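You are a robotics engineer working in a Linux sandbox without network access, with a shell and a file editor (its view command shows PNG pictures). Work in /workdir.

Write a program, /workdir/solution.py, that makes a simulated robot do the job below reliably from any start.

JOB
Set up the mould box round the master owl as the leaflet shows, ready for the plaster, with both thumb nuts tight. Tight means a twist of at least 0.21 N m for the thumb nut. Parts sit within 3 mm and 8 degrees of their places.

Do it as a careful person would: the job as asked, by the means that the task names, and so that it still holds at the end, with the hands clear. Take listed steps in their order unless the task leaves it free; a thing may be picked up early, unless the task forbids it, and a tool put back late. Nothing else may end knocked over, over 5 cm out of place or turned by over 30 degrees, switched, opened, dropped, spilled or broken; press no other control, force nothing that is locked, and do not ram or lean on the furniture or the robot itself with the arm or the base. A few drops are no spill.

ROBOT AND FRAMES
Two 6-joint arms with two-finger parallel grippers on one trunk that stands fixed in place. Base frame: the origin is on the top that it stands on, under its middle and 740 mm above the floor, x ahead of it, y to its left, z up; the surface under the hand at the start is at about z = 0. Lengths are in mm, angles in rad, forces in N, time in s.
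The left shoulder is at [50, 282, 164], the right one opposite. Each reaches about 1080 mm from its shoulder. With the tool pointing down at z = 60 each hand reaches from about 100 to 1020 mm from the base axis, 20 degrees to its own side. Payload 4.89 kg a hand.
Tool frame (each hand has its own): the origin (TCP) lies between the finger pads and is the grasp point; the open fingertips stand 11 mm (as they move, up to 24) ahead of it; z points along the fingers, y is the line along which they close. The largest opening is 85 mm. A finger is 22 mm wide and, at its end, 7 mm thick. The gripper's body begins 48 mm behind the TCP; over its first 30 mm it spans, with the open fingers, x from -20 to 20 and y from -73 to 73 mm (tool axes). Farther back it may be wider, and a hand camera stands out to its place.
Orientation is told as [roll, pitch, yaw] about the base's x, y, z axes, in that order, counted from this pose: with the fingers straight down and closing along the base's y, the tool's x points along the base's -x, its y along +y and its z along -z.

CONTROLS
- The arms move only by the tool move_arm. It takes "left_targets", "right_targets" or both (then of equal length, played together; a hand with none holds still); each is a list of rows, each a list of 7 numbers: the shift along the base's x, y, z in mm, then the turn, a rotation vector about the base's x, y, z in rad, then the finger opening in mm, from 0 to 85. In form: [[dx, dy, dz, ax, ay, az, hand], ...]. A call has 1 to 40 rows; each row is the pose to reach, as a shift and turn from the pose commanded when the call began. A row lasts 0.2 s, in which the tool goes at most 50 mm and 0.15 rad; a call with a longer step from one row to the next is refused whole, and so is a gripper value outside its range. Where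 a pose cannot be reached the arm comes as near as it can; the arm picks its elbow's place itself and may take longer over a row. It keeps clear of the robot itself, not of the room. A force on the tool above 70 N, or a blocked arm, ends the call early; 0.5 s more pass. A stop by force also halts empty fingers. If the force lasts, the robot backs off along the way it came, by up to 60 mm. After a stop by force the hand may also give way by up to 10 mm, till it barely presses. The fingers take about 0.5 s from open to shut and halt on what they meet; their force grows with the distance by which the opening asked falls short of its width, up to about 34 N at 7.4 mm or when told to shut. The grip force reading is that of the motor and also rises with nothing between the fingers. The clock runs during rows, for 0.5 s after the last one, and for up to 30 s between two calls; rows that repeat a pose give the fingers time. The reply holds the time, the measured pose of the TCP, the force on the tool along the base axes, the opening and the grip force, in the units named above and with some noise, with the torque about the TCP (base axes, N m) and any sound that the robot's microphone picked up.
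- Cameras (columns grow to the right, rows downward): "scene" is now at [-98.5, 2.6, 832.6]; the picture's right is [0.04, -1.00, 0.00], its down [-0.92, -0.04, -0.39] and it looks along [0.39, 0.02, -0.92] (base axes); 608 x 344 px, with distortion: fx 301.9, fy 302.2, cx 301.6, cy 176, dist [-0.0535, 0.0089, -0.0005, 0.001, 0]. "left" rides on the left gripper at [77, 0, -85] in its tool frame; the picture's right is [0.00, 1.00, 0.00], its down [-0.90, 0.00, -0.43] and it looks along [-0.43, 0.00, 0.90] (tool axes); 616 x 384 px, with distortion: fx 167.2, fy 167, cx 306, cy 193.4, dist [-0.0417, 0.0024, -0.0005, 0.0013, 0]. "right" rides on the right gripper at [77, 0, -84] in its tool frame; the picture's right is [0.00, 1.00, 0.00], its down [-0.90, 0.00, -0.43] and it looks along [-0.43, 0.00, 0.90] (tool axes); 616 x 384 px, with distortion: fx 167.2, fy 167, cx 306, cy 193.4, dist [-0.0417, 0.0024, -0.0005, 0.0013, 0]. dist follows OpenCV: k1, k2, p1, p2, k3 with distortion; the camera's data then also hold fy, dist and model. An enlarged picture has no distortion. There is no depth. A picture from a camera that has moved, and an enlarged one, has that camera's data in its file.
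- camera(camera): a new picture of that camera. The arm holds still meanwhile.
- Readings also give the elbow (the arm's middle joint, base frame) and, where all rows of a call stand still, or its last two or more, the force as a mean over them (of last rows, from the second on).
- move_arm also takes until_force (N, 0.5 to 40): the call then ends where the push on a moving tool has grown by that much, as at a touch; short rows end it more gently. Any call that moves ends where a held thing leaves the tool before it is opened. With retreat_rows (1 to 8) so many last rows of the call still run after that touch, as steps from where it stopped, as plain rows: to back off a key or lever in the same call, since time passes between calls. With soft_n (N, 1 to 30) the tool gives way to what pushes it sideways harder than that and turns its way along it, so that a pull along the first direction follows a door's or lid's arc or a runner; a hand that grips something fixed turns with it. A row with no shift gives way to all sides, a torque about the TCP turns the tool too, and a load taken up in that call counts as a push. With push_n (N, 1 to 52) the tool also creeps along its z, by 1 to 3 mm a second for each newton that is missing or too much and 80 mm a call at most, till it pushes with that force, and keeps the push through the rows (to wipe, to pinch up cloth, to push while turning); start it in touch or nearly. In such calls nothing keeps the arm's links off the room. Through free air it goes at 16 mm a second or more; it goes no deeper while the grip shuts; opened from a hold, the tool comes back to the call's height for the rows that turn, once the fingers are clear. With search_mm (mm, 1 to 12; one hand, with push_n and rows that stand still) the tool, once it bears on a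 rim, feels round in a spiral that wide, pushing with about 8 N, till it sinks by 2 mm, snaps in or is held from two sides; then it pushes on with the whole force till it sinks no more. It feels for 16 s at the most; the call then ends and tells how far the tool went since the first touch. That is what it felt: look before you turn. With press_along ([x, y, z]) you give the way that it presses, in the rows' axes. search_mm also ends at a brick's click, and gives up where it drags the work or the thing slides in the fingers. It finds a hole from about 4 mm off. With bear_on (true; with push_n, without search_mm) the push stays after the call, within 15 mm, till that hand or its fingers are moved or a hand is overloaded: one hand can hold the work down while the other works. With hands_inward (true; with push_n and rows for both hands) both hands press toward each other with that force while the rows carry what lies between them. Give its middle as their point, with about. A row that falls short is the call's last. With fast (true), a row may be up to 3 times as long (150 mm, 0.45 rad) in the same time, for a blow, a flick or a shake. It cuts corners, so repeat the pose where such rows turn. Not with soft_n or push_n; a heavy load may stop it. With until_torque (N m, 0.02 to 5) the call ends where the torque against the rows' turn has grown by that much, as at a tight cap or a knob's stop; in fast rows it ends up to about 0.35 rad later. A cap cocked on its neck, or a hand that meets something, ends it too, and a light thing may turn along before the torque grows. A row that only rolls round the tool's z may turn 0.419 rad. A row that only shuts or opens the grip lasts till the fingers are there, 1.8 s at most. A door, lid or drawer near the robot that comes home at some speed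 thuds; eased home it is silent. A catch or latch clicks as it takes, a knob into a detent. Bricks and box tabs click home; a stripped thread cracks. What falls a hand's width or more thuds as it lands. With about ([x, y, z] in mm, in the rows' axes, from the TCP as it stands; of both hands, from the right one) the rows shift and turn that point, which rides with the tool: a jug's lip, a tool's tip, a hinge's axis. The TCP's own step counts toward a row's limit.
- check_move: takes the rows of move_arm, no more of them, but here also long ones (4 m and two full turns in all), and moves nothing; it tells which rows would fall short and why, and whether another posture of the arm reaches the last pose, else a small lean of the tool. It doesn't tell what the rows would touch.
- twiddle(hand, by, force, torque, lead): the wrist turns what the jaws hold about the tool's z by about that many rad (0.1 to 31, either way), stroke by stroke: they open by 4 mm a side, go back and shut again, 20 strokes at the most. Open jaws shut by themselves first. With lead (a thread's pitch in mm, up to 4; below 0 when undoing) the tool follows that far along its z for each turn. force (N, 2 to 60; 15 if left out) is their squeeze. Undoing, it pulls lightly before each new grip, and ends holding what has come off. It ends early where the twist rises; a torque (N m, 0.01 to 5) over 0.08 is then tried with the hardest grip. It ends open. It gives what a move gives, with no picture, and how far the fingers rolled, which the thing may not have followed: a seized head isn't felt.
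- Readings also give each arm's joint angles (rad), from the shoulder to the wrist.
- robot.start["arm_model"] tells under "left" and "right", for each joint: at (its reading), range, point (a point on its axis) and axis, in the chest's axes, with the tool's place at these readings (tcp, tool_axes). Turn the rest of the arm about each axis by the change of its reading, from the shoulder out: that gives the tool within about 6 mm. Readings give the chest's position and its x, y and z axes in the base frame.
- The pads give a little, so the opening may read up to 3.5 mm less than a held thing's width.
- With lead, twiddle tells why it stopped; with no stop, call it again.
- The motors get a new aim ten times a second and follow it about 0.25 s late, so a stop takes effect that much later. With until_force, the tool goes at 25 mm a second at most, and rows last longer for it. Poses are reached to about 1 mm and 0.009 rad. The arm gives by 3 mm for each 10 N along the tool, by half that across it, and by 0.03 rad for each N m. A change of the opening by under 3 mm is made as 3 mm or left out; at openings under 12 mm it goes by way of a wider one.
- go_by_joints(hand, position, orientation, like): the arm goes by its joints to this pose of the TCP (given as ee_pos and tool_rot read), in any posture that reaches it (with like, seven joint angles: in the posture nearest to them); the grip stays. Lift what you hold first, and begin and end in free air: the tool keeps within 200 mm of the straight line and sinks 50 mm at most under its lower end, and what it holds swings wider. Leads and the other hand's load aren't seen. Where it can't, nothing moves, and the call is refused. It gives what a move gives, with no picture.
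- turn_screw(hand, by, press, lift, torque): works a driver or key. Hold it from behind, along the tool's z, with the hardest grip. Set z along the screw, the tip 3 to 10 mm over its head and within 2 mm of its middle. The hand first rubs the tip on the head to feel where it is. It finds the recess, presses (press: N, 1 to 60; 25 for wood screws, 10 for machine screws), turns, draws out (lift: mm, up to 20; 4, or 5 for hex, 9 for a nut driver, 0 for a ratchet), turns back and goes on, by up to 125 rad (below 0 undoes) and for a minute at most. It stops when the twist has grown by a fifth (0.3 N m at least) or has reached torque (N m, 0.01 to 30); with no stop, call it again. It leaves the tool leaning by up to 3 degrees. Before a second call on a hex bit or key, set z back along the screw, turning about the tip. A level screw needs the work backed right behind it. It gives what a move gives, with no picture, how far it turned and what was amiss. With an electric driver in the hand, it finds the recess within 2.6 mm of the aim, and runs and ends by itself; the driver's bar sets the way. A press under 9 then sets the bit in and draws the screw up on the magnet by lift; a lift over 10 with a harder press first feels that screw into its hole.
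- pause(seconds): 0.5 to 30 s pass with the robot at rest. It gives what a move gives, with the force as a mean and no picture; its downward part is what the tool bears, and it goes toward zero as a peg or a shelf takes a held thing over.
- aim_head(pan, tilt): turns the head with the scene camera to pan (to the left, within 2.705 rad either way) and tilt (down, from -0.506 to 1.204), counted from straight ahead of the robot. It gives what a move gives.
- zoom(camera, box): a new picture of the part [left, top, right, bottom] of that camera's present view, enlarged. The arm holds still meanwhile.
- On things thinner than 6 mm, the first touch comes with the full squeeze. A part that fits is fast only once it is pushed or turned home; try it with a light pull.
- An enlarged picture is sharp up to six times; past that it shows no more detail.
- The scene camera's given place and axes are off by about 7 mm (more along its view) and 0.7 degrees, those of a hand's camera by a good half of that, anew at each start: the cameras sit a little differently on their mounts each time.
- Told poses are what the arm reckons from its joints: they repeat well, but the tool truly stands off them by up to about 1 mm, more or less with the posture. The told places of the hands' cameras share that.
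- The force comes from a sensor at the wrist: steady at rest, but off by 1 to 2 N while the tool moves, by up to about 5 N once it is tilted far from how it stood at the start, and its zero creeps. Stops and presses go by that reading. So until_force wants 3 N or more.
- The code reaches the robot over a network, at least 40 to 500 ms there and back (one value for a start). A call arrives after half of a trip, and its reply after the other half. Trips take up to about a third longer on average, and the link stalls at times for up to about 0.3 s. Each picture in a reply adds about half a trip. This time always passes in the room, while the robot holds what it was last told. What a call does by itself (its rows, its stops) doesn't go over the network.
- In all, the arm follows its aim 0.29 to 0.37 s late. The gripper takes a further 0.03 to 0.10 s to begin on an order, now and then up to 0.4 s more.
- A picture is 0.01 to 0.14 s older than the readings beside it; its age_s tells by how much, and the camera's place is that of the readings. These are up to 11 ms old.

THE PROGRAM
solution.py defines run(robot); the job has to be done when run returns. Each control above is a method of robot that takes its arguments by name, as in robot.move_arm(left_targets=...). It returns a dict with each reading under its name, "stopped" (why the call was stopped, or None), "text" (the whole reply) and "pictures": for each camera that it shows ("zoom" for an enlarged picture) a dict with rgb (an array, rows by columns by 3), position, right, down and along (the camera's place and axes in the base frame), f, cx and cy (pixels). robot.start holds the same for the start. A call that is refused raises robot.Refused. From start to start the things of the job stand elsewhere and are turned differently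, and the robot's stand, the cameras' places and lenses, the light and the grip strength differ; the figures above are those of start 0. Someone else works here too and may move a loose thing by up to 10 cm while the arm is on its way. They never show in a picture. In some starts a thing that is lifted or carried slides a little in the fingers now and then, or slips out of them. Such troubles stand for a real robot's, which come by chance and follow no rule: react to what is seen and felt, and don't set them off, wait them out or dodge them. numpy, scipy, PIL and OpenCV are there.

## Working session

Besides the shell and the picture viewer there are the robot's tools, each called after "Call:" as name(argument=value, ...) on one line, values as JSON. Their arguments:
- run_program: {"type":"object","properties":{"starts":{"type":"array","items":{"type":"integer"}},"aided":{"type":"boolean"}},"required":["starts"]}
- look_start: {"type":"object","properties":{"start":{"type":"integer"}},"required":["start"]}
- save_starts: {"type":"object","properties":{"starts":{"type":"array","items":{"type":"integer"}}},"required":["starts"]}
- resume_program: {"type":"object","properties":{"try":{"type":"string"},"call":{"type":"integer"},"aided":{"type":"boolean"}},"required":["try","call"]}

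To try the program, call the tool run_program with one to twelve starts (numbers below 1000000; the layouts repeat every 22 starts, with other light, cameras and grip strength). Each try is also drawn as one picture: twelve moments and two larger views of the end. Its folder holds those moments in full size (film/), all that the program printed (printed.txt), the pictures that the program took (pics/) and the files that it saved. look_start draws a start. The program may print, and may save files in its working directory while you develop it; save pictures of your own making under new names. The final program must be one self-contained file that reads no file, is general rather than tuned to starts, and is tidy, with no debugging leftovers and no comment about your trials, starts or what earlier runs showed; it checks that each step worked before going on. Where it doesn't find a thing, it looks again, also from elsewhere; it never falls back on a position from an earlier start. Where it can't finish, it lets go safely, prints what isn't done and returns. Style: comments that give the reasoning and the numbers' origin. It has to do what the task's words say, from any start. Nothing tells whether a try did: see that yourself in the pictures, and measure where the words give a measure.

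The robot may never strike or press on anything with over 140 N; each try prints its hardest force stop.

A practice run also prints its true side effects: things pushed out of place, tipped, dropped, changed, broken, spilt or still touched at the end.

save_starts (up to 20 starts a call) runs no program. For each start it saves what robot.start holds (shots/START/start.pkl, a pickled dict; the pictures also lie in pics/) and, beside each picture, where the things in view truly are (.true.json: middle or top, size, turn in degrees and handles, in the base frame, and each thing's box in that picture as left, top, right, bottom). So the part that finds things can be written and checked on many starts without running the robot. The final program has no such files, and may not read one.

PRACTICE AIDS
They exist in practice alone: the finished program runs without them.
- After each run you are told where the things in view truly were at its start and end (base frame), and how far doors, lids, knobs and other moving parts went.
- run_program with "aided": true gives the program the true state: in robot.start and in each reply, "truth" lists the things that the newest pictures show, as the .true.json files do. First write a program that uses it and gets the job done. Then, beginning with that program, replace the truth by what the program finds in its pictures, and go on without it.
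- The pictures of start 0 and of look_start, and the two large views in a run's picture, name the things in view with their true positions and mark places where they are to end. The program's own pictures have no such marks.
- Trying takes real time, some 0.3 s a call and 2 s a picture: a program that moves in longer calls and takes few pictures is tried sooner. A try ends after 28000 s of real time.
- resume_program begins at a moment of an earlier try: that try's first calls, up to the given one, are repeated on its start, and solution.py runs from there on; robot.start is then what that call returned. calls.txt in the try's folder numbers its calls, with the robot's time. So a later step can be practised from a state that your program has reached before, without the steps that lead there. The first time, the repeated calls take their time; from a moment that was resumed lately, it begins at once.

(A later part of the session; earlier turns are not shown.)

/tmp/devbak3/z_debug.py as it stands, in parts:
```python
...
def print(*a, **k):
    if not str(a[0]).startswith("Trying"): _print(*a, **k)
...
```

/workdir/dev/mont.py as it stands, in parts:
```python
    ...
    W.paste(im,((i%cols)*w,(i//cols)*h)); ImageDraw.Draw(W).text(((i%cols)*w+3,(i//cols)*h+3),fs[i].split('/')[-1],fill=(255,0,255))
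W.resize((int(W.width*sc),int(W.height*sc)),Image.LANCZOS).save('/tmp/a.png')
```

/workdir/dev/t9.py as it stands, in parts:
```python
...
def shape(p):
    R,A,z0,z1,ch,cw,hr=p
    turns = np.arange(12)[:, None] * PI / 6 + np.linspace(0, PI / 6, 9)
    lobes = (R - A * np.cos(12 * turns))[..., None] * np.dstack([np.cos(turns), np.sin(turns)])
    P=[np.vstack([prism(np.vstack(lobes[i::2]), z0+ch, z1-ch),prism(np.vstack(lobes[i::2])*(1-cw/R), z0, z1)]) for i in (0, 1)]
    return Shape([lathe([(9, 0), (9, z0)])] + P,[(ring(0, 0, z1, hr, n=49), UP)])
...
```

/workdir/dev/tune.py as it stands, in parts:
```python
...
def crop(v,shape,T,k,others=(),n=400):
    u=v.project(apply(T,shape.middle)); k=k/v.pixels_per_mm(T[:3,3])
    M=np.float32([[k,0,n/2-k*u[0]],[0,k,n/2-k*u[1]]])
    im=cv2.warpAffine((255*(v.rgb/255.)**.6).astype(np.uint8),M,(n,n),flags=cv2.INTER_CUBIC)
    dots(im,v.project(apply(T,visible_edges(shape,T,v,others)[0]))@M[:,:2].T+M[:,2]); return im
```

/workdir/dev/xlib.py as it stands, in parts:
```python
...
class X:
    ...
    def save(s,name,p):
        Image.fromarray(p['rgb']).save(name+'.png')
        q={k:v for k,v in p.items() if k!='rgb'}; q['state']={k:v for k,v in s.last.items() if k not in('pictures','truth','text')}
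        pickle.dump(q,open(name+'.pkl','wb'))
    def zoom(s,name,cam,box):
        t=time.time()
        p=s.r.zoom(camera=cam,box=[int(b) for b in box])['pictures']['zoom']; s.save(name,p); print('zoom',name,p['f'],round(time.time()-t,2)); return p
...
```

View /workdir/runs/051_start12/film.png

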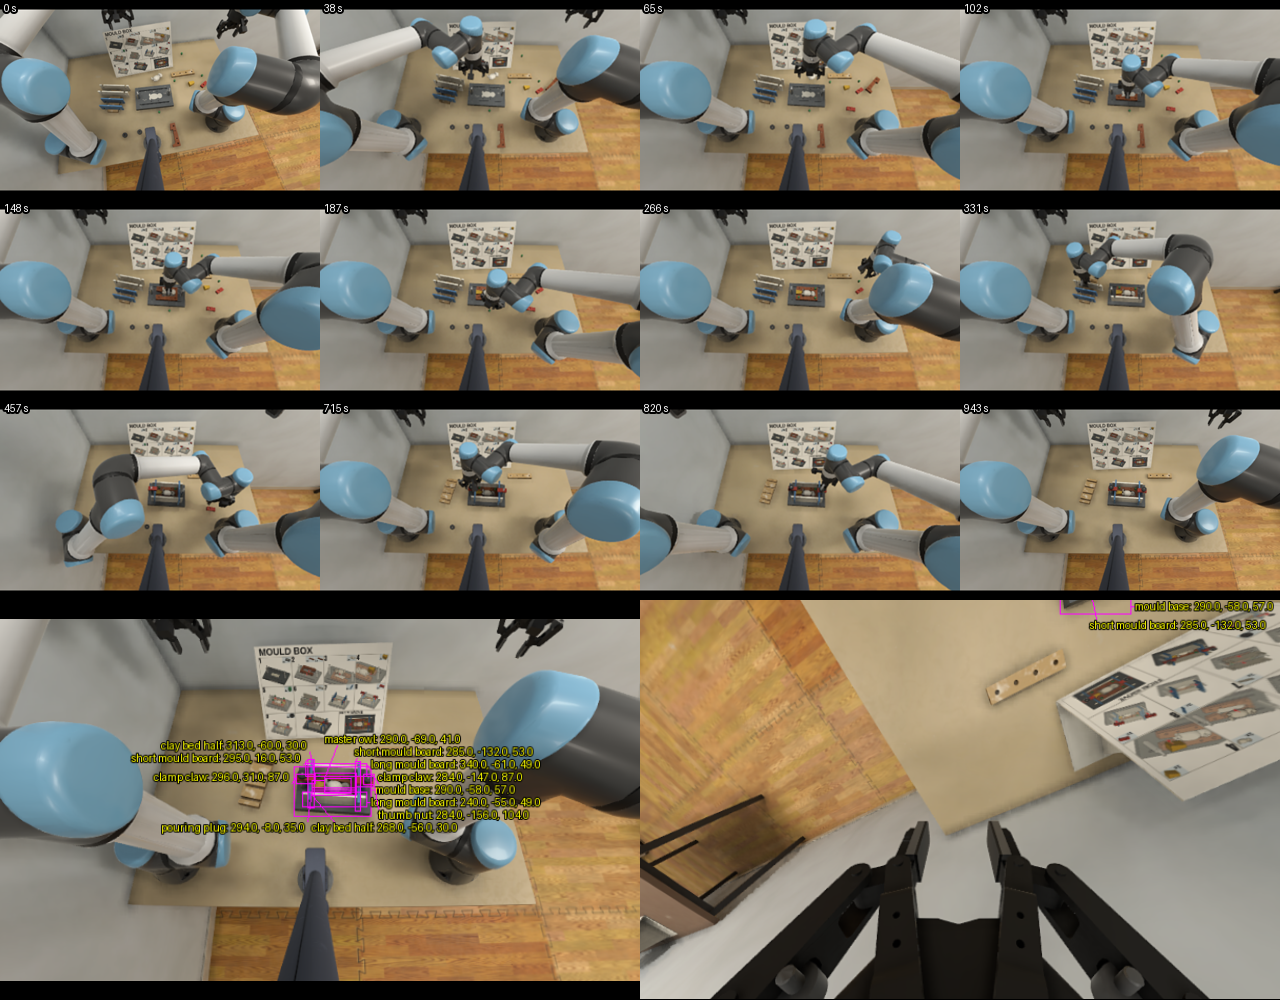

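```bash
cd /workdir; for s in 12 13 14 15 16; do echo == $s; ls runs/051_start$s/pics | grep -v json | tail -6 | tr '\n' ' '; echo; cat runs/051_start$s/printed.txt; tail -12 runs/051_start$s/calls.txt | cut -c1-160; done; sed -n '/^def run/,$p' solution.py
```

```text
== 12
474_zoom.png 475_zoom.png 477_zoom.png 478_zoom.png 496_zoom.png 497_zoom.png 
The mould box is set up, with both thumb nuts tight.
439 754.3 s move_arm
440 819.8 s twiddle
441 883.7 s twiddle
442 919.0 s twiddle
443 932.1 s twiddle
444 933.7 s move_arm
445 933.9 s zoom
446 934.9 s zoom
447 935.4 s check_move
448 939.0 s move_arm
449 939.3 s check_move
450 942.7 s move_arm
== 13
502_zoom.png 503_zoom.png 505_zoom.png 506_zoom.png 520_zoom.png 521_zoom.png 
Trying again: the clay half slipped out of the hand.
The mould box is set up, with both thumb nuts tight.
459 897.7 s move_arm
460 962.3 s twiddle
461 1025.8 s twiddle
462 1060.3 s twiddle
463 1072.7 s twiddle
464 1074.5 s move_arm
465 1074.9 s zoom
466 1075.6 s zoom
467 1076.2 s check_move
468 1080.2 s move_arm
469 1080.7 s check_move
470 1084.7 s move_arm
== 14
556_zoom.png 557_zoom.png 559_zoom.png 560_zoom.png 570_zoom.png 571_zoom.png 
The mould box is set up, with both thumb nuts tight.
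514 829.7 s move_arm
515 895.7 s twiddle
516 958.1 s twiddle
517 980.7 s twiddle
518 992.2 s twiddle
519 993.7 s move_arm
520 993.8 s zoom
521 993.9 s zoom
522 994.1 s check_move
523 997.7 s move_arm
524 997.8 s check_move
525 1001.7 s move_arm
== 15
481_zoom.png 482_zoom.png 484_zoom.png 485_zoom.png 495_zoom.png 496_zoom.png 
Trying again: the right arm would come too near the robot itself.
The mould box is set up, with both thumb nuts tight.
441 756.6 s move_arm
442 819.9 s twiddle
443 880.0 s twiddle
444 903.4 s twiddle
445 914.9 s twiddle
446 916.4 s move_arm
447 916.6 s zoom
448 917.0 s zoom
449 917.5 s check_move
450 922.3 s move_arm
451 922.5 s check_move
452 927.7 s move_arm
== 16
556_zoom.png 557_zoom.png 559_zoom.png 560_zoom.png 570_zoom.png 571_zoom.png 
Trying again: the base was not seen where it had been.
Trying again: the base was not seen where it had been.
The mould box is set up, with both thumb nuts tight.
511 901.2 s move_arm
512 969.7 s twiddle
513 1033.7 s twiddle
514 1059.1 s twiddle
515 1071.6 s twiddle
516 1073.3 s move_arm
517 1073.5 s zoom
518 1074.7 s zoom
519 1075.2 s check_move
520 1079.1 s move_arm
521 1079.4 s check_move
522 1084.3 s move_arm
def run(robot):
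    Job(robot).run()
```

```bash
cd /workdir/dev; cat i_job.py
```

```text
# ----------------------------------------------------------------------------
# Planning: which hand takes a part, how, and where it can set it down.
# ----------------------------------------------------------------------------

HOVER = 70.0            # from this far back along the tool a part lies in the middle of the picture
CLEAR = 50.0            # from this far above its seat it can be checked past the fingers
LEANS = (0.0, 0.26, 0.52, 0.78, 1.0)
FINE_LEANS = tuple(sorted(LEANS + (0.13, 0.39, 0.65, 0.9)))     # for tight places
SLOPE = 0.6             # a steeper line of closing would put the lower finger into the table
SHOVES = (45, 90, 135)  # a board whose end stands out by 45 mm past its neighbour has room for the fingers
RELEASE = 7.0           # the fingers open by this much to let go
TWIST = 0.3             # N m: the 0.21 that is asked for, plus three times the sensor's noise


# tool: its pose in the part's frame; cost: the fingers' distance from the part's middle, plus as much for other faults.
Grasp = namedtuple("Grasp", "tool width cost")


def grasps(kind, lean, T, rest):
    """The ways to hold a part that lies at T, with the hand leaning so far about the line along which
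    it closes: to seat the part or, if a `rest` is given, to set it down on the table that way up."""
    down, middle = -T[2, :3], kind.shape.middle
    flips = (1,) if kind.period == ROUND and abs(down[2]) > 0.99 else (1, -1)
    # A part that is only to be got out of a tight place may be taken by the pads' edges.
    shifts = (0, 7, -7) if rest is not None and lies_alike(T, rest) else (0,)
    for (x, y, height, width, axis), flip, turn, shift in itertools.product(kind.grips, flips, {lean, -lean}, shifts):
        across = flip * axis
        if abs(across @ down) > SLOPE:
            continue
        if rest is None:
            along = apply(pose(turn=turn * across), -UP)
            tip, floors = np.array([x, y, height], float), [(np.eye(4), height)]
        else:
            along = apply(pose(turn=turn * across), unit(down - down @ across * across))
            tip = (x, y, height if axis[2] else middle[2]) + 6 * along + shift * np.cross(across, down)
            floors = [(T, 2), (rest, 2)]
        tool = tool_axes(across, along)
        # The open fingers' lowest corner is raised to the least height that it may have.
        ends = apply(tool, brick((-11, 11), (-width / 2 - 15, width / 2 + 15), (0, 0)))
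        for lying, least in floors:
            up = lying[2, :3] - lying[2, :3] @ across * across
            tip = tip + up / max(up @ up, 0.1) * max(least - apply(lying, tip + ends)[:, 2].min(), 0)
        tool[:3, 3] = tip - tip_reach(width) * along
        if all(can_hold(lying @ tool, width) for lying, _ in floors):
            yield Grasp(tool, width, np.linalg.norm((x, y) - middle[:2]) + 4 * abs(shift))


def tool_axes(across, along):
    tool = np.eye(4)
    tool[:3, :3] = np.c_[np.cross(across, along), across, along]
    return tool


def fallen_grasps(kind, lean, T, things):
    """The ways to hold a fallen board anywhere along its length: by its faces, or else by its long edges.
    Where one of those edges lies on the table, the pads take them aslant, by two corners."""
    corners_ = kind.shape.cloud - kind.shape.middle
    # roll: round the board's length, from its top edge; bite: how far the fingertips pass the first touch;
    # aside: how far from the board's middle the wrist has to be, to leave room for the other hand.
    ways = [(0, 20, 0, 0)] + [(side * PI / 2 + slant, bite, 35, 160 - 10 * bite + 100 * abs(slant))
                              for side in (1, -1) for slant in (0, 0.2, -0.2, 0.4, -0.4) for bite in (10, 6, 4.5)]
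    for (roll, bite, aside, cost), flip, turn in itertools.product(ways, (1, -1), {lean, -lean}):
        _, across, inward = (pose(turn=roll * X)[:3, :3] * (1, flip, -1)).T
        wide, deep = corners_ @ across, corners_ @ inward
        depth = bite + max(deep[side * wide > wide.max() - 0.1].min() for side in (1, -1))
        along, width = apply(pose(turn=turn * across), inward), np.ptp(wide)
        for x in np.linspace(-1, 1, 7) * (kind.length / 2 - 10):
            tip = kind.shape.middle + x * X + depth * inward
            tool = shifted(tool_axes(across, along), tip - tip_reach(width) * along)
            if (np.sign(x) * (x - 140 * along[0]) >= aside and can_hold(T @ tool, width, 1)
                    and things.gap(carried((T @ tool)[None], hand_balls(width)))[0] > 0.5):
                yield Grasp(tool, width, abs(x) + cost)


def lies_alike(A, B):
    return A[2, :3] @ B[2, :3] > 0.99


def can_hold(tool, width, slope=SLOPE):
    """Whether the fingers close about level, within the greatest lean, with the hand above the table."""
    balls = carried(tool[None], hand_balls(width))[0]
    return abs(tool[2, 1]) < slope and -tool[2, 2] > np.cos(1.07) and (balls[:, 2] - balls[:, 3]).min() > 0.5


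# index: which of the offered poses; q: the joints at the start of its approach; park: the other arm's.
Stance = namedtuple("Stance", "merit index tool q park")
ANYWHERE = Stance(14, None, None, None, None)       # the merit of a stance on the free table
Pick = namedtuple("Pick", "merit arm grasp opening stance to_seat")


class Planner(Looker):
    """Chooses grasps and postures; it moves nothing. A merit counts about as mm of room for the fingers."""

    def seat_of(self, part):
        return self.base.T @ part.seat

    def stance(self, arm, tools, backs, opening, part, squeeze):
        """The best of these tool poses to work at, each come to from `backs` away, or None."""
        shares = (0, 0.12, 0.3, 0.6, 1)
        q = joints_for(arm.hand, [shifted(T, back * share) for T, back in zip(tools, backs) for share in shares])
        q = q.reshape(len(tools), len(shares), 6)
        index = np.nonzero(np.ptp(q[..., 5], axis=1) < 1)[0]        # also drops those out of reach
        if not len(index):
            return None
        q, balls, obstacles = q[index], hand_balls(opening), self.obstacles(part)
        spare = self.clearance(arm.hand, q.reshape(-1, 6), balls, obstacles).reshape(len(q), -1, 3).min(1)
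        # Room for the fingers counts most; then room for the arm, a free sight and a short way.
        merit = (np.minimum(spare[:, 1], 8) + np.minimum(spare[:, 0], 20) / 5 - self.effort(arm, q[:, -1])
                 + np.minimum(self.sight_gap(arm, q[:, -1], tools[0][:3, 3] - 15 * UP, obstacles), 10) / 4
                 - 8 * np.maximum(np.abs(q[:, 0, 5]) - 2.5, 0) - self.ill_luck(arm, np.array(tools)[index], 45))
        fits = (spare > (-squeeze, 0.8 - squeeze / 5, 0.5)).all(1)
        best = self.posture(arm, q, balls, np.where(fits, merit, -np.inf), squeeze)
        return best and Stance(best[0], index[best[1]], tools[index[best[1]]], q[best[1], -1], best[2])

    def table_stance(self, arm, part, tools, opening, squeeze):
        """The stance for picking up or setting down, which is done along the tool."""
        return self.stance(arm, tools, [-HOVER * tool[:3, 2] for tool in tools], opening, part, squeeze)

    def seating_stance(self, arm, part, tool, width, squeeze):
        """The stance for lowering a part straight into its seat, with the tool at `tool` in its frame."""
        kind = part.kind
        tools = [shifted(self.seat_of(part), kind.drop * UP) @ alike @ tool for alike in kind.alike]
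        return self.stance(arm, tools, [max(kind.entry + 25, CLEAR) * UP] * len(tools), width + RELEASE, part, squeeze)

    def best_pick(self, part, T, rest, squeeze):
        """The best way to pick up a part that lies at T, for its seat or for the `rest` given."""
        kind, picks = part.kind, []
        for lean in FINE_LEANS if squeeze else LEANS:
            if (rest is None and lean > kind.lean) or any(pick.merit > 20 for pick in picks):
                break
            fallen = rest is not None and kind in BOARDS
            ways = fallen_grasps(kind, lean, T, self.obstacles(part)[1]) if fallen else grasps(kind, lean, T, rest)
            for arm, grasp in itertools.product(self.arms.values(), ways):
                end = self.seating_stance(arm, part, grasp.tool, grasp.width, squeeze) if rest is None else ANYWHERE
                tools = [T @ alike @ grasp.tool for alike in kind.alike if lies_alike(T @ alike, T)]
                for play in ((16, 9, 5) if squeeze else (16, 9)) if end else ():
                    opening = min(grasp.width + play, 85)
                    if kind.shape.gap(carried(grasp.tool[None], hand_balls(opening))[0]) < 0.8:
                        continue
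                    if start := self.table_stance(arm, part, tools, opening, squeeze):
                        # A part swivels less when it is held upright and near its middle.
                        merit = start.merit + end.merit - 8 * lean - grasp.cost / 20 + (play - 16) / 2
                        picks.append(Pick(merit, arm, grasp, opening, start, rest is None))
        return max(picks, key=lambda pick: pick.merit, default=None)

    def onward_pick(self, part, T, squeeze):
        """A pick for the seat or, where the part is not upright, one to roll it towards that. A quarter
        turn is made by taking it with the hand leaning one way and setting it down leaning the other."""
        rests = [rest for rest in part.kind.stages if tilt_of(rest) < tilt_of(T) - 0.3] or [None]
        if part.kind in BOARDS:     # it is seated from any tilt, or handed over
            rests = [None, T]
        return next(filter(None, (self.best_pick(part, T, rest, squeeze) for rest in rests)), None)

    def squeezes_for(self, part):
        """The squeezes worth trying: setting a part down elsewhere does not help if its seat is the tight place."""
        kind = part.kind
        ways = [grasp for lean in LEANS if lean <= kind.lean for grasp in grasps(kind, lean, np.eye(4), None)]
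        roomy = any(self.seating_stance(arm, part, grasp.tool, grasp.width, 0)
                    for grasp in ways for arm in self.arms.values())
        return SQUEEZES if roomy else SQUEEZES[1:]

    def plan(self, part):
        """An onward pick or, if there is none, one to take the part as it lies; or None."""
        as_it_lies = max(part.kind.rests, key=lambda rest: rest[2, :3] @ part.T[2, :3])
        for squeeze in self.squeezes_for(part):
            if pick := self.onward_pick(part, part.T, squeeze) or self.best_pick(part, part.T, as_it_lies, squeeze):
                return pick
        return None

    def free_place(self, arm):
        """Where to set the held part down, as upright as the grasp and the room allow; with the stance for it."""
        kind = arm.held.kind
        rests = [rest for rest in kind.stages if can_hold(rest @ inv(arm.grip), arm.gripped)] or [np.eye(4)]
        for rest in rests:
            if found := self.nearest_place(arm, rest):
                if rest is not rests[0]:
                    self.mishaps.append((arm, found[1].tool))       # so that it is next taken in another way
                return found
        raise Trouble(f"there is no free place for the {kind.name}")

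    def nearest_place(self, arm, rest):
        """The nearest place on the table where the held part can be set down that way up and then be taken onward."""
        part, tool = arm.held, inv(arm.grip)
        centred = flat(*-apply(rest, part.kind.shape.middle)[:2]) @ rest
        cells = self.cells[::3, ::3].reshape(-1, 3)
        # The hands work freely from about 260 mm off the arms' feet and 160 mm off the mast.
        cells = cells[(np.linalg.norm(np.abs(cells[:, :2]) - np.abs(ARM_FOOT[:2]), axis=1) > 260)
                      & (np.linalg.norm(cells, axis=1) > 160) & (np.abs(cells[:, 1]) < 450) & (cells[:, 0] > 50)]
        poses = np.array([[flat(x, y, yaw) @ centred for yaw in np.arange(12) * PI / 6] for x, y, _ in cells])
        balls = carried(poses.reshape(-1, 4, 4), part.kind.balls)
        gaps = np.minimum(*(boxes.gap(balls) for boxes in self.obstacles())).reshape(len(cells), -1)
        costs = np.linalg.norm(cells - part.T[:3, 3], axis=1) - 12 * np.minimum(gaps.max(1), 45)
        for squeeze, i in itertools.product(self.squeezes_for(part), np.argsort(costs)):
            targets = poses[i][gaps[i] > max(min(gaps[i].max(), 45) - 10, 8)]
            stance = len(targets) and self.table_stance(arm, part, list(targets @ tool), arm.gripped + RELEASE, 0)
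            if stance and self.onward_pick(part, settled(targets[stance.index]), squeeze):
                return targets[stance.index], stance
        return None

    def meeting(self, giver):
        """Where the other hand can take the held board so as to seat it.
        Returns the giver's stance, the taker's grasp and the joints at the start of its approach; or None."""
        part, taker, obstacles, choices = giver.held, self.other(giver), self.obstacles(), []
        kind, back = part.kind, pose((0, 0, -HOVER))
        # Midway between the arms and well above the box, where both hands can lean freely.
        places = np.array([flat(x, 0, yaw, z) for x in (380, 500) for z in (170, 250)
                           for yaw in np.arange(24) * PI / 12])
        for grasp in (grasp for lean in LEANS[:3] for grasp in grasps(kind, lean, np.eye(4), None)):
            end = self.seating_stance(taker, part, grasp.tool, grasp.width, SQUEEZES[-1])
            for alike in kind.alike if end else ():
                # The board is tilted so that both hands lean equally far.
                mine, its = inv(giver.grip), alike @ grasp.tool
                boards = places @ resting(kind.shape, unit(mine[:3, 2] + its[:3, 2]))
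                q = np.stack([joints_for(arm.hand, boards @ tool @ way)
                              for arm, tool in ((giver, mine), (taker, its)) for way in (np.eye(4), back)], 1)
                q = q[np.abs(q[:, ::2] - q[:, 1::2]).max((1, 2)) < 1]       # also drops those out of reach
                if not len(q):
                    continue
                safe = np.all([self.clearance(arm.hand, q[:, i], arm.balls(), obstacles) > TRAVEL_MARGINS
                               for i, arm in enumerate((giver, giver, taker, taker))], axis=(0, 2))
                spare = np.minimum.reduce([self.apart(giver, q[:, i], hand_balls(85), q[:, j])
                                           for i, j in ((0, 2), (0, 3), (1, 2))])
                merit = (end.merit + np.minimum(spare, 20) / 2 - self.effort(giver, q[:, 0])
                         - self.ill_luck(taker, tool_poses(taker.hand, q[:, 2]), 45))
                if best := self.posture(giver, q[:, :1], giver.balls(), np.where(safe & (spare > 0), merit, -np.inf)):
                    merit, i, park = best
                    stance = Stance(merit, i, tool_poses(giver.hand, q[i, 0])[0], q[i, 0], park)
                    choices.append((stance, grasp._replace(tool=its), q[i, 3]))
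        return max(choices, key=lambda choice: choice[0].merit, default=None)
< truncated lines 231-236 >
...rt.T @ part.kind.alike):
            along = unit(T[:3, 0] * (1, 1, 0))
            behind, ahead = (apply(T, part.kind.shape.middle + side * part.kind.length / 2 * X) for side in (-1, 1))
            room = things.gap(np.array([[(*(ahead + far * along), 0) for far in range(25, push + 11, 10)]]))[0]
            if push > SHOVES[0] and room < 0:
                continue
            frees = self.best_pick(part, shifted(part.T, push * along), part.T, squeeze) is not None
            # The fingers come down 10 mm behind the board, and reach 5 mm under the middle of its end.
            start = flat(*behind[:2], yaw_of(T), max(behind[2] - 5, 2) + tip_reach(0)) @ flat(-21, 0)
            way = (push + 10) * along
            for arm in self.arms.values():
                tools = [start @ flat(0, 0, yaw) @ TOOL_DOWN for yaw in np.arange(4) * PI / 2]
                tools = [tool for tool in tools if self.stance(arm, [shifted(tool, way)], [-way], 0, part, squeeze)]
                if stance := tools and self.table_stance(arm, part, tools, 0, squeeze):
                    choices.append(((frees and room > 0, -push, stance.merit + room), arm, stance, way))
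        return max(choices, key=lambda choice: choice[0])[1:] if choices else None


# ----------------------------------------------------------------------------
# The job: taking each part, seating it and checking it.
# ----------------------------------------------------------------------------

# Where a part is tried, counted from its seat: twice dead on, then along a spiral. The arm's joints move in
# steps, which scatters the hand by 0.4 mm, sight errs by as much again, and the fits have about 0.8 mm of play.
PECKS = np.array([(0, 0)] * 2 + [np.sqrt(k / 5) * np.array([np.cos(2.4 * k), np.sin(2.4 * k)]) for k in range(3, 17)])
BOARD_PECKS = PECKS * (2.5, 0.6)        # the hand sees its board edge on: well across, but badly along it


class Job(Planner):
    """Does the steps. Moves that end in a touch stop at 3 to 5 N, just over the force sensor's error."""

    def take_stance(self, arm, stance, opening=None):
        """If this fails, both arms' postures stay on the list of mishaps."""
        other = self.other(arm)
        self.mishaps += [(arm, stance.tool), (other, tool_poses(other.hand, stance.park)[0])]
        self.go(arm, stance.q, stance.park, opening, then=[stance.tool])
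        del self.mishaps[-2:]

    def back_off(self, arm, way=None):
        self.move(arm, shifted(arm.tool, -HOVER * arm.tool[:3, 2] if way is None else way), step=20)

    def take(self, part):
        """Picks a part up; returns the pick. Someone may move the part while the arm is on its way,
        so the hand looks on arrival, and goes for it only if it lies within 10 mm of where it was expected."""
        sure = False
        for _ in range(6):
            if part.T is None:
                self.search([part], part.last_place, anew=True)
            if not (pick := self.plan(part) or self.plan_for_twin(part)):
                self.unblock(part)
                raise Trouble(f"no hand could get at the {part.kind.name}")
            arm, tool, expected = pick.arm, pick.stance.tool, part.T
            self.take_stance(arm, pick.stance, pick.opening)
            if sure:
                break
            self.sight(arm, part)
            sure = part.T is not None and distance(part.T, expected) < 10
        else:
            raise Trouble(f"the {part.kind.name} does not stay put")
        grip = self.close_on(arm, part, pick.grasp, tool)
        if part.kind is NUT and part.T[2, 3] > BOX_TOP:
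            self.unscrew(arm)
        arm.held, arm.grip, arm.gripped, part.host = part, grip, max(pick.grasp.width, arm.width), None
        self.back_off(arm)
        return pick

    def plan_for_twin(self, part):
        """Parts of a kind can stand in for each other, and taking one may clear the way to the next."""
        for twin in self.placed(part):
            if twin.kind is part.kind and not twin.done and self.plan(twin):
                part.change_places(twin)
                return self.plan(part)
        return None

    def close_on(self, arm, part, grasp, tool):
        """Goes in to the tool pose and shuts the fingers; returns the part's pose in the hand."""
        opening = arm.opening
        self.mishaps.append((arm, tool))
        self.line(arm, tool, until_force=5)
        if distance(arm.tool, tool) > 2.5:
            raise Trouble(f"the hand did not get down to the {part.kind.name}")
        self.set_fingers(arm, 0)
        if abs((width := arm.width) - grasp.width) > PAD_GIVE:
            self.set_fingers(arm, opening)
            raise Trouble(f"the fingers closed to {width} mm on the {part.kind.name}")
        self.mishaps.pop()
        # The pads have centred the part and turned it square to them.
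        return shifted(inv(grasp.tool), (inv(arm.tool) @ tool)[:3, 3] * (1, 0, 1))

    def unblock(self, part):
        """A board that has fallen on the rack, or on the table beside something, is pushed along until its end
        stands out. It gets a fresh look, as does any part on the table, which may not lie as it seemed to."""
        fallen = part.kind in BOARDS and not part.host and distance(part.T, self.seat_of(part)) > 30
        slides = on_table(part, 5) or np.linalg.norm(part.middle - self.rack.middle) < 120
        if shove := fallen and slides and self.shove_for(part):
            arm, stance, way = shove
            self.take_stance(arm, stance, 0)
            if not self.line(arm, stance.tool, until_force=4)["stopped"]:
                self.line(arm, shifted(stance.tool, way), step=5, until_force=5)
                self.line(arm, shifted(arm.tool, -5 * unit(way)))
            self.back_off(arm)
        if fallen or on_table(part):
            self.shun_present_views()
            self.lose(part)

    def let_go(self, arm):
        arm.held = None
        self.set_fingers(arm, arm.gripped + RELEASE)

    def put_aside(self, arm):
        """Sets the held part down on the table, by feel where it cannot be made out in the hand."""
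        part = arm.held
        target, stance = self.free_place(arm)
        self.take_stance(arm, stance)
        with contextlib.suppress(Trouble):
            self.sight_held(arm)
        self.line(arm, shifted(target, -3 * UP) @ inv(arm.grip), step=2.5, until_force=3)
        self.let_go(arm)
        part.T = settled(target)
        self.back_off(arm)

    def hand_over(self, giver, stance, grasp, q):
        """Passes the held board to the other hand, which takes it as it is needed in the seat."""
        part, taker = giver.held, self.other(giver)
        self.take_stance(giver, stance)
        self.mishaps.append((taker, part.T @ grasp.tool))
        self.travel(taker, q, grasp.width + 32, then=[part.T @ grasp.tool])
        self.sight_held(giver, taker)
        self.mishaps.pop()
        try:
            taker.grip = self.close_on(taker, part, grasp, part.T @ grasp.tool)
            taker.held, taker.gripped = part, max(grasp.width, taker.width)
            self.let_go(giver)
        finally:
            self.back_off(giver if taker.held else taker)

    def regrip(self, arm):
        """A board that is held by its edges cannot be stood on the table, so the other hand takes it."""
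        if meeting := arm.held.kind in BOARDS and not can_hold(inv(arm.grip), arm.gripped) and self.meeting(arm):
            self.hand_over(arm, *meeting)
        else:
            self.put_aside(arm)

    def line_up(self, arm):
        """Brings the held part to just above its guides, going by sight; returns its seat."""
        part, kind = arm.held, arm.held.kind
        for height in (kind.entry + 7, kind.entry + 3):
            self.sight_base(arm)
            self.sight_held(arm)
            seat = kind.like(self.seat_of(part), part.T)
            self.move(arm, shifted(seat, height * UP) @ inv(arm.grip))
        return seat

    def insert(self, arm):
        """Lowers the held part into its seat. Where it bears on a rim it is lifted and tried
        a little to one side; rubbing it round instead would drag the loose boards over."""
        part, kind = arm.held, arm.held.kind
        home = shifted(self.line_up(arm), kind.drop * UP)
        for i, (x, y) in enumerate(BOARD_PECKS if kind in BOARDS else PECKS):
            if i:
                self.line(arm, home @ flat(x, y, 0, part.T[2, 3] - home[2, 3] + 3) @ inv(arm.grip))
            self.line(arm, home @ flat(x, y, 0, 0 if kind is OWL else -2.5) @ inv(arm.grip), step=2.5, until_force=5)
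            if part.T[2, 3] - home[2, 3] < 2.5:
                return
        self.mishaps.append((arm, home @ inv(arm.grip)))        # so that it is next tried, and seen, from another side
        raise Trouble(f"the {kind.name} does not go in")

    def seat(self, arm):
        part = arm.held
        for squeeze in SQUEEZES:
            if stance := self.seating_stance(arm, part, inv(arm.grip), arm.gripped, squeeze):
                break
        else:
            return self.regrip(arm)
        self.take_stance(arm, stance)
        self.insert(arm)
        if part.kind is NUT:
            self.tighten(arm)
        else:
            self.let_go(arm)
            part.T = shifted(part.T, -part.kind.drop * UP)
        self.back_off(arm, CLEAR * UP)
        self.check(arm, part)

    def tighten(self, arm):
        """Runs the nut down until it has twice in a row stood the twist asked for. The hand ends open."""
        part, arm.held, stands = arm.held, None, 0
        lowest = arm.tool[2, 3] - NUT.drop - 3      # any lower, and the nut has not followed the fingers
        for _ in range(7):                          # a call makes two and a half of the six turns
            reply = self.call("twiddle", hand=arm.hand, by=31, lead=PITCH, torque=TWIST)
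            part.T, arm.opening = arm.tool @ arm.grip, arm.width
            stands = stands + 1 if "torque asked" in reply["text"] else 0
            if stands == 2:
                return
            if arm.tool[2, 3] < lowest:
                break
        raise Trouble("the thumb nut does not get tight")

    def unscrew(self, arm):
        """Takes a nut off its thread for a fresh start. The hand ends shut once the nut is free."""
        width = arm.width
        for _ in range(5):
            self.call("twiddle", hand=arm.hand, by=-31, lead=-PITCH, force=30)
            if arm.width < width + 3:
                return
        arm.opening = arm.width
        raise Trouble("the thumb nut does not come off")

    def sits(self, arm, part):
        """Whether the part is seen in its seat; None if too little of it is seen to tell."""
        view = self.hand_view(arm, around(part, 6))
        seat = part.kind.like(self.seat_of(part), part.T)
        spin = 0.1 if part.kind is NUT else 0.03
        T, edges = best_fit(part.kind.shape, [seat, part.T, seat @ flat(0, 0, 2 * spin)], view,
                            (1.5, 1.5, 1.0, 0.03, 0.03, spin), 2.5, self.occluders(part), seat)
        if edges < 0.4:
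            return None
        part.T, seat = T, part.kind.like(seat, T)
        # A tight nut is on its screw for certain; if it seems to be beside it, it has dragged the base along.
        off = (T - seat)[:3, 3] * ((0.4, 0.4, 1) if part.kind is NUT else 1)
        # A little under the 3 mm and 8 degrees that are allowed, since sight errs too.
        return np.linalg.norm(off) < 2.4 and angle(T, seat) < 0.11

    def look_over(self, part):
        """Takes a hand to where it sees a part on the base from elsewhere; returns that arm."""
        self.shun_present_views()
        arm = self.look_from_above(part.middle, (120, 160))
        self.sight_base(arm)
        return arm

    def check(self, arm, part):
        self.sight_base(arm)
        if not (self.sits(arm, part) or self.sits(self.look_over(part), part)):
            raise Trouble(f"the {part.kind.name} is not in its place")
        part.host, part.berth = self.base, part.kind.like(part.seat, inv(self.base.T) @ part.T)

    def holder(self):
        return next((arm for arm in self.arms.values() if arm.held), None)

    def assemble(self, part):
        """Seats a part. After every third failure it is gripped afresh, and the arms start from their parks."""
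        failures, to_seat, self.mishaps = 0, True, []
        for _ in range(14):
            try:
                if failures:
                    self.withdraw()
                if failures % 3 == 2 and not self.holder():
                    self.park_both()
                if not self.holder():
                    to_seat = self.take(part).to_seat
                (self.seat if to_seat else self.regrip)(self.holder())
                if part.done:
                    return
                to_seat = True
            except Trouble as trouble:
                print(f"Trying again: {trouble}.")
                failures += 1
                to_seat = failures % 3 != 2
        # A part that is all but seated and cannot be got at any more does not hinder the later steps.
        if self.holder() or part.T is None or distance(part.T, self.seat_of(part)) > 4:
            raise Trouble(f"the {part.kind.name} could not be seated")

    def prepare(self):
        self.first_look()
        for i, arm in enumerate(self.arms.values()):
            base, flip = retried(self.calibrate, arm)
            if i == 0:
                self.align_scene(base, flip)
            if self.missing():
                self.survey(self.scene_view(self.table_corners()))
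        if self.missing():
            retried(self.search, self.parts)

    def finish(self):
        """Sets down whatever is still held, on a free place or else right where it is, and parks."""
        for step in (self.withdraw, self.set_down, self.lower, self.withdraw, self.park_both):
            with contextlib.suppress(Trouble):
                step()

    def set_down(self):
        if arm := self.holder():
            self.put_aside(arm)

    def lower(self):
        if arm := self.holder():
            self.line(arm, shifted(arm.tool, -arm.held.T[2, 3] * UP), until_force=4)
            self.let_go(arm)

    def run(self):
        try:
            self.prepare()
            for part in self.parts:
                if not part.done:
                    self.assemble(part)
        except Exception as fault:      # whatever it is, the hands must not be left holding or touching anything
            print(f"Stopped: {fault}.")
        self.finish()
        left = [part.kind.name for part in self.parts if not part.done]
        print(f"Not in place: {', '.join(left)}." if left else "The mould box is set up, with both thumb nuts tight.")


def retried(step, *arguments):
    for _ in range(2):
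        try:
            return step(*arguments)
        except Trouble as trouble:
            print(f"Trying again: {trouble}.")
    return step(*arguments)


def run(robot):
    Job(robot).run()
```

```bash
cd /workdir; cat > /tmp/endv.py <<'E'
import sys,glob,os,cv2,numpy as np
from PIL import Image
rows=[]
for d in sys.argv[1:]:
    fs=sorted(glob.glob(f'/workdir/runs/{d}/pics/*zoom.png'))
    ims=[]
    for f in fs[-4:]:
        im=np.array(Image.open(f).convert('RGB'))
        s=min(400/im.shape[1],300/im.shape[0]); im=cv2.resize(im,None,fx=s,fy=s,interpolation=cv2.INTER_AREA)
        c=np.zeros((300,400,3),np.uint8); c[:im.shape[0],:im.shape[1]]=im
        cv2.putText(c,d[4:]+' '+os.path.basename(f)[:3],(4,16),0,.55,(255,255,0),2); ims.append(c)
    rows.append(np.hstack(ims))
Image.fromarray(np.vstack(rows)).save('/tmp/a.png')
E
python /tmp/endv.py 051_start12 051_start13 051_start14 051_start15 051_start16
python - <<'E'
from PIL import Image
im=Image.open('/workdir/runs/051_start12/film.png'); print(im.size)
im.crop((970,635,1080,715)).resize((880,640),Image.LANCZOS).save('/tmp/b.png')
E
```

```text
(1280, 1000)
```

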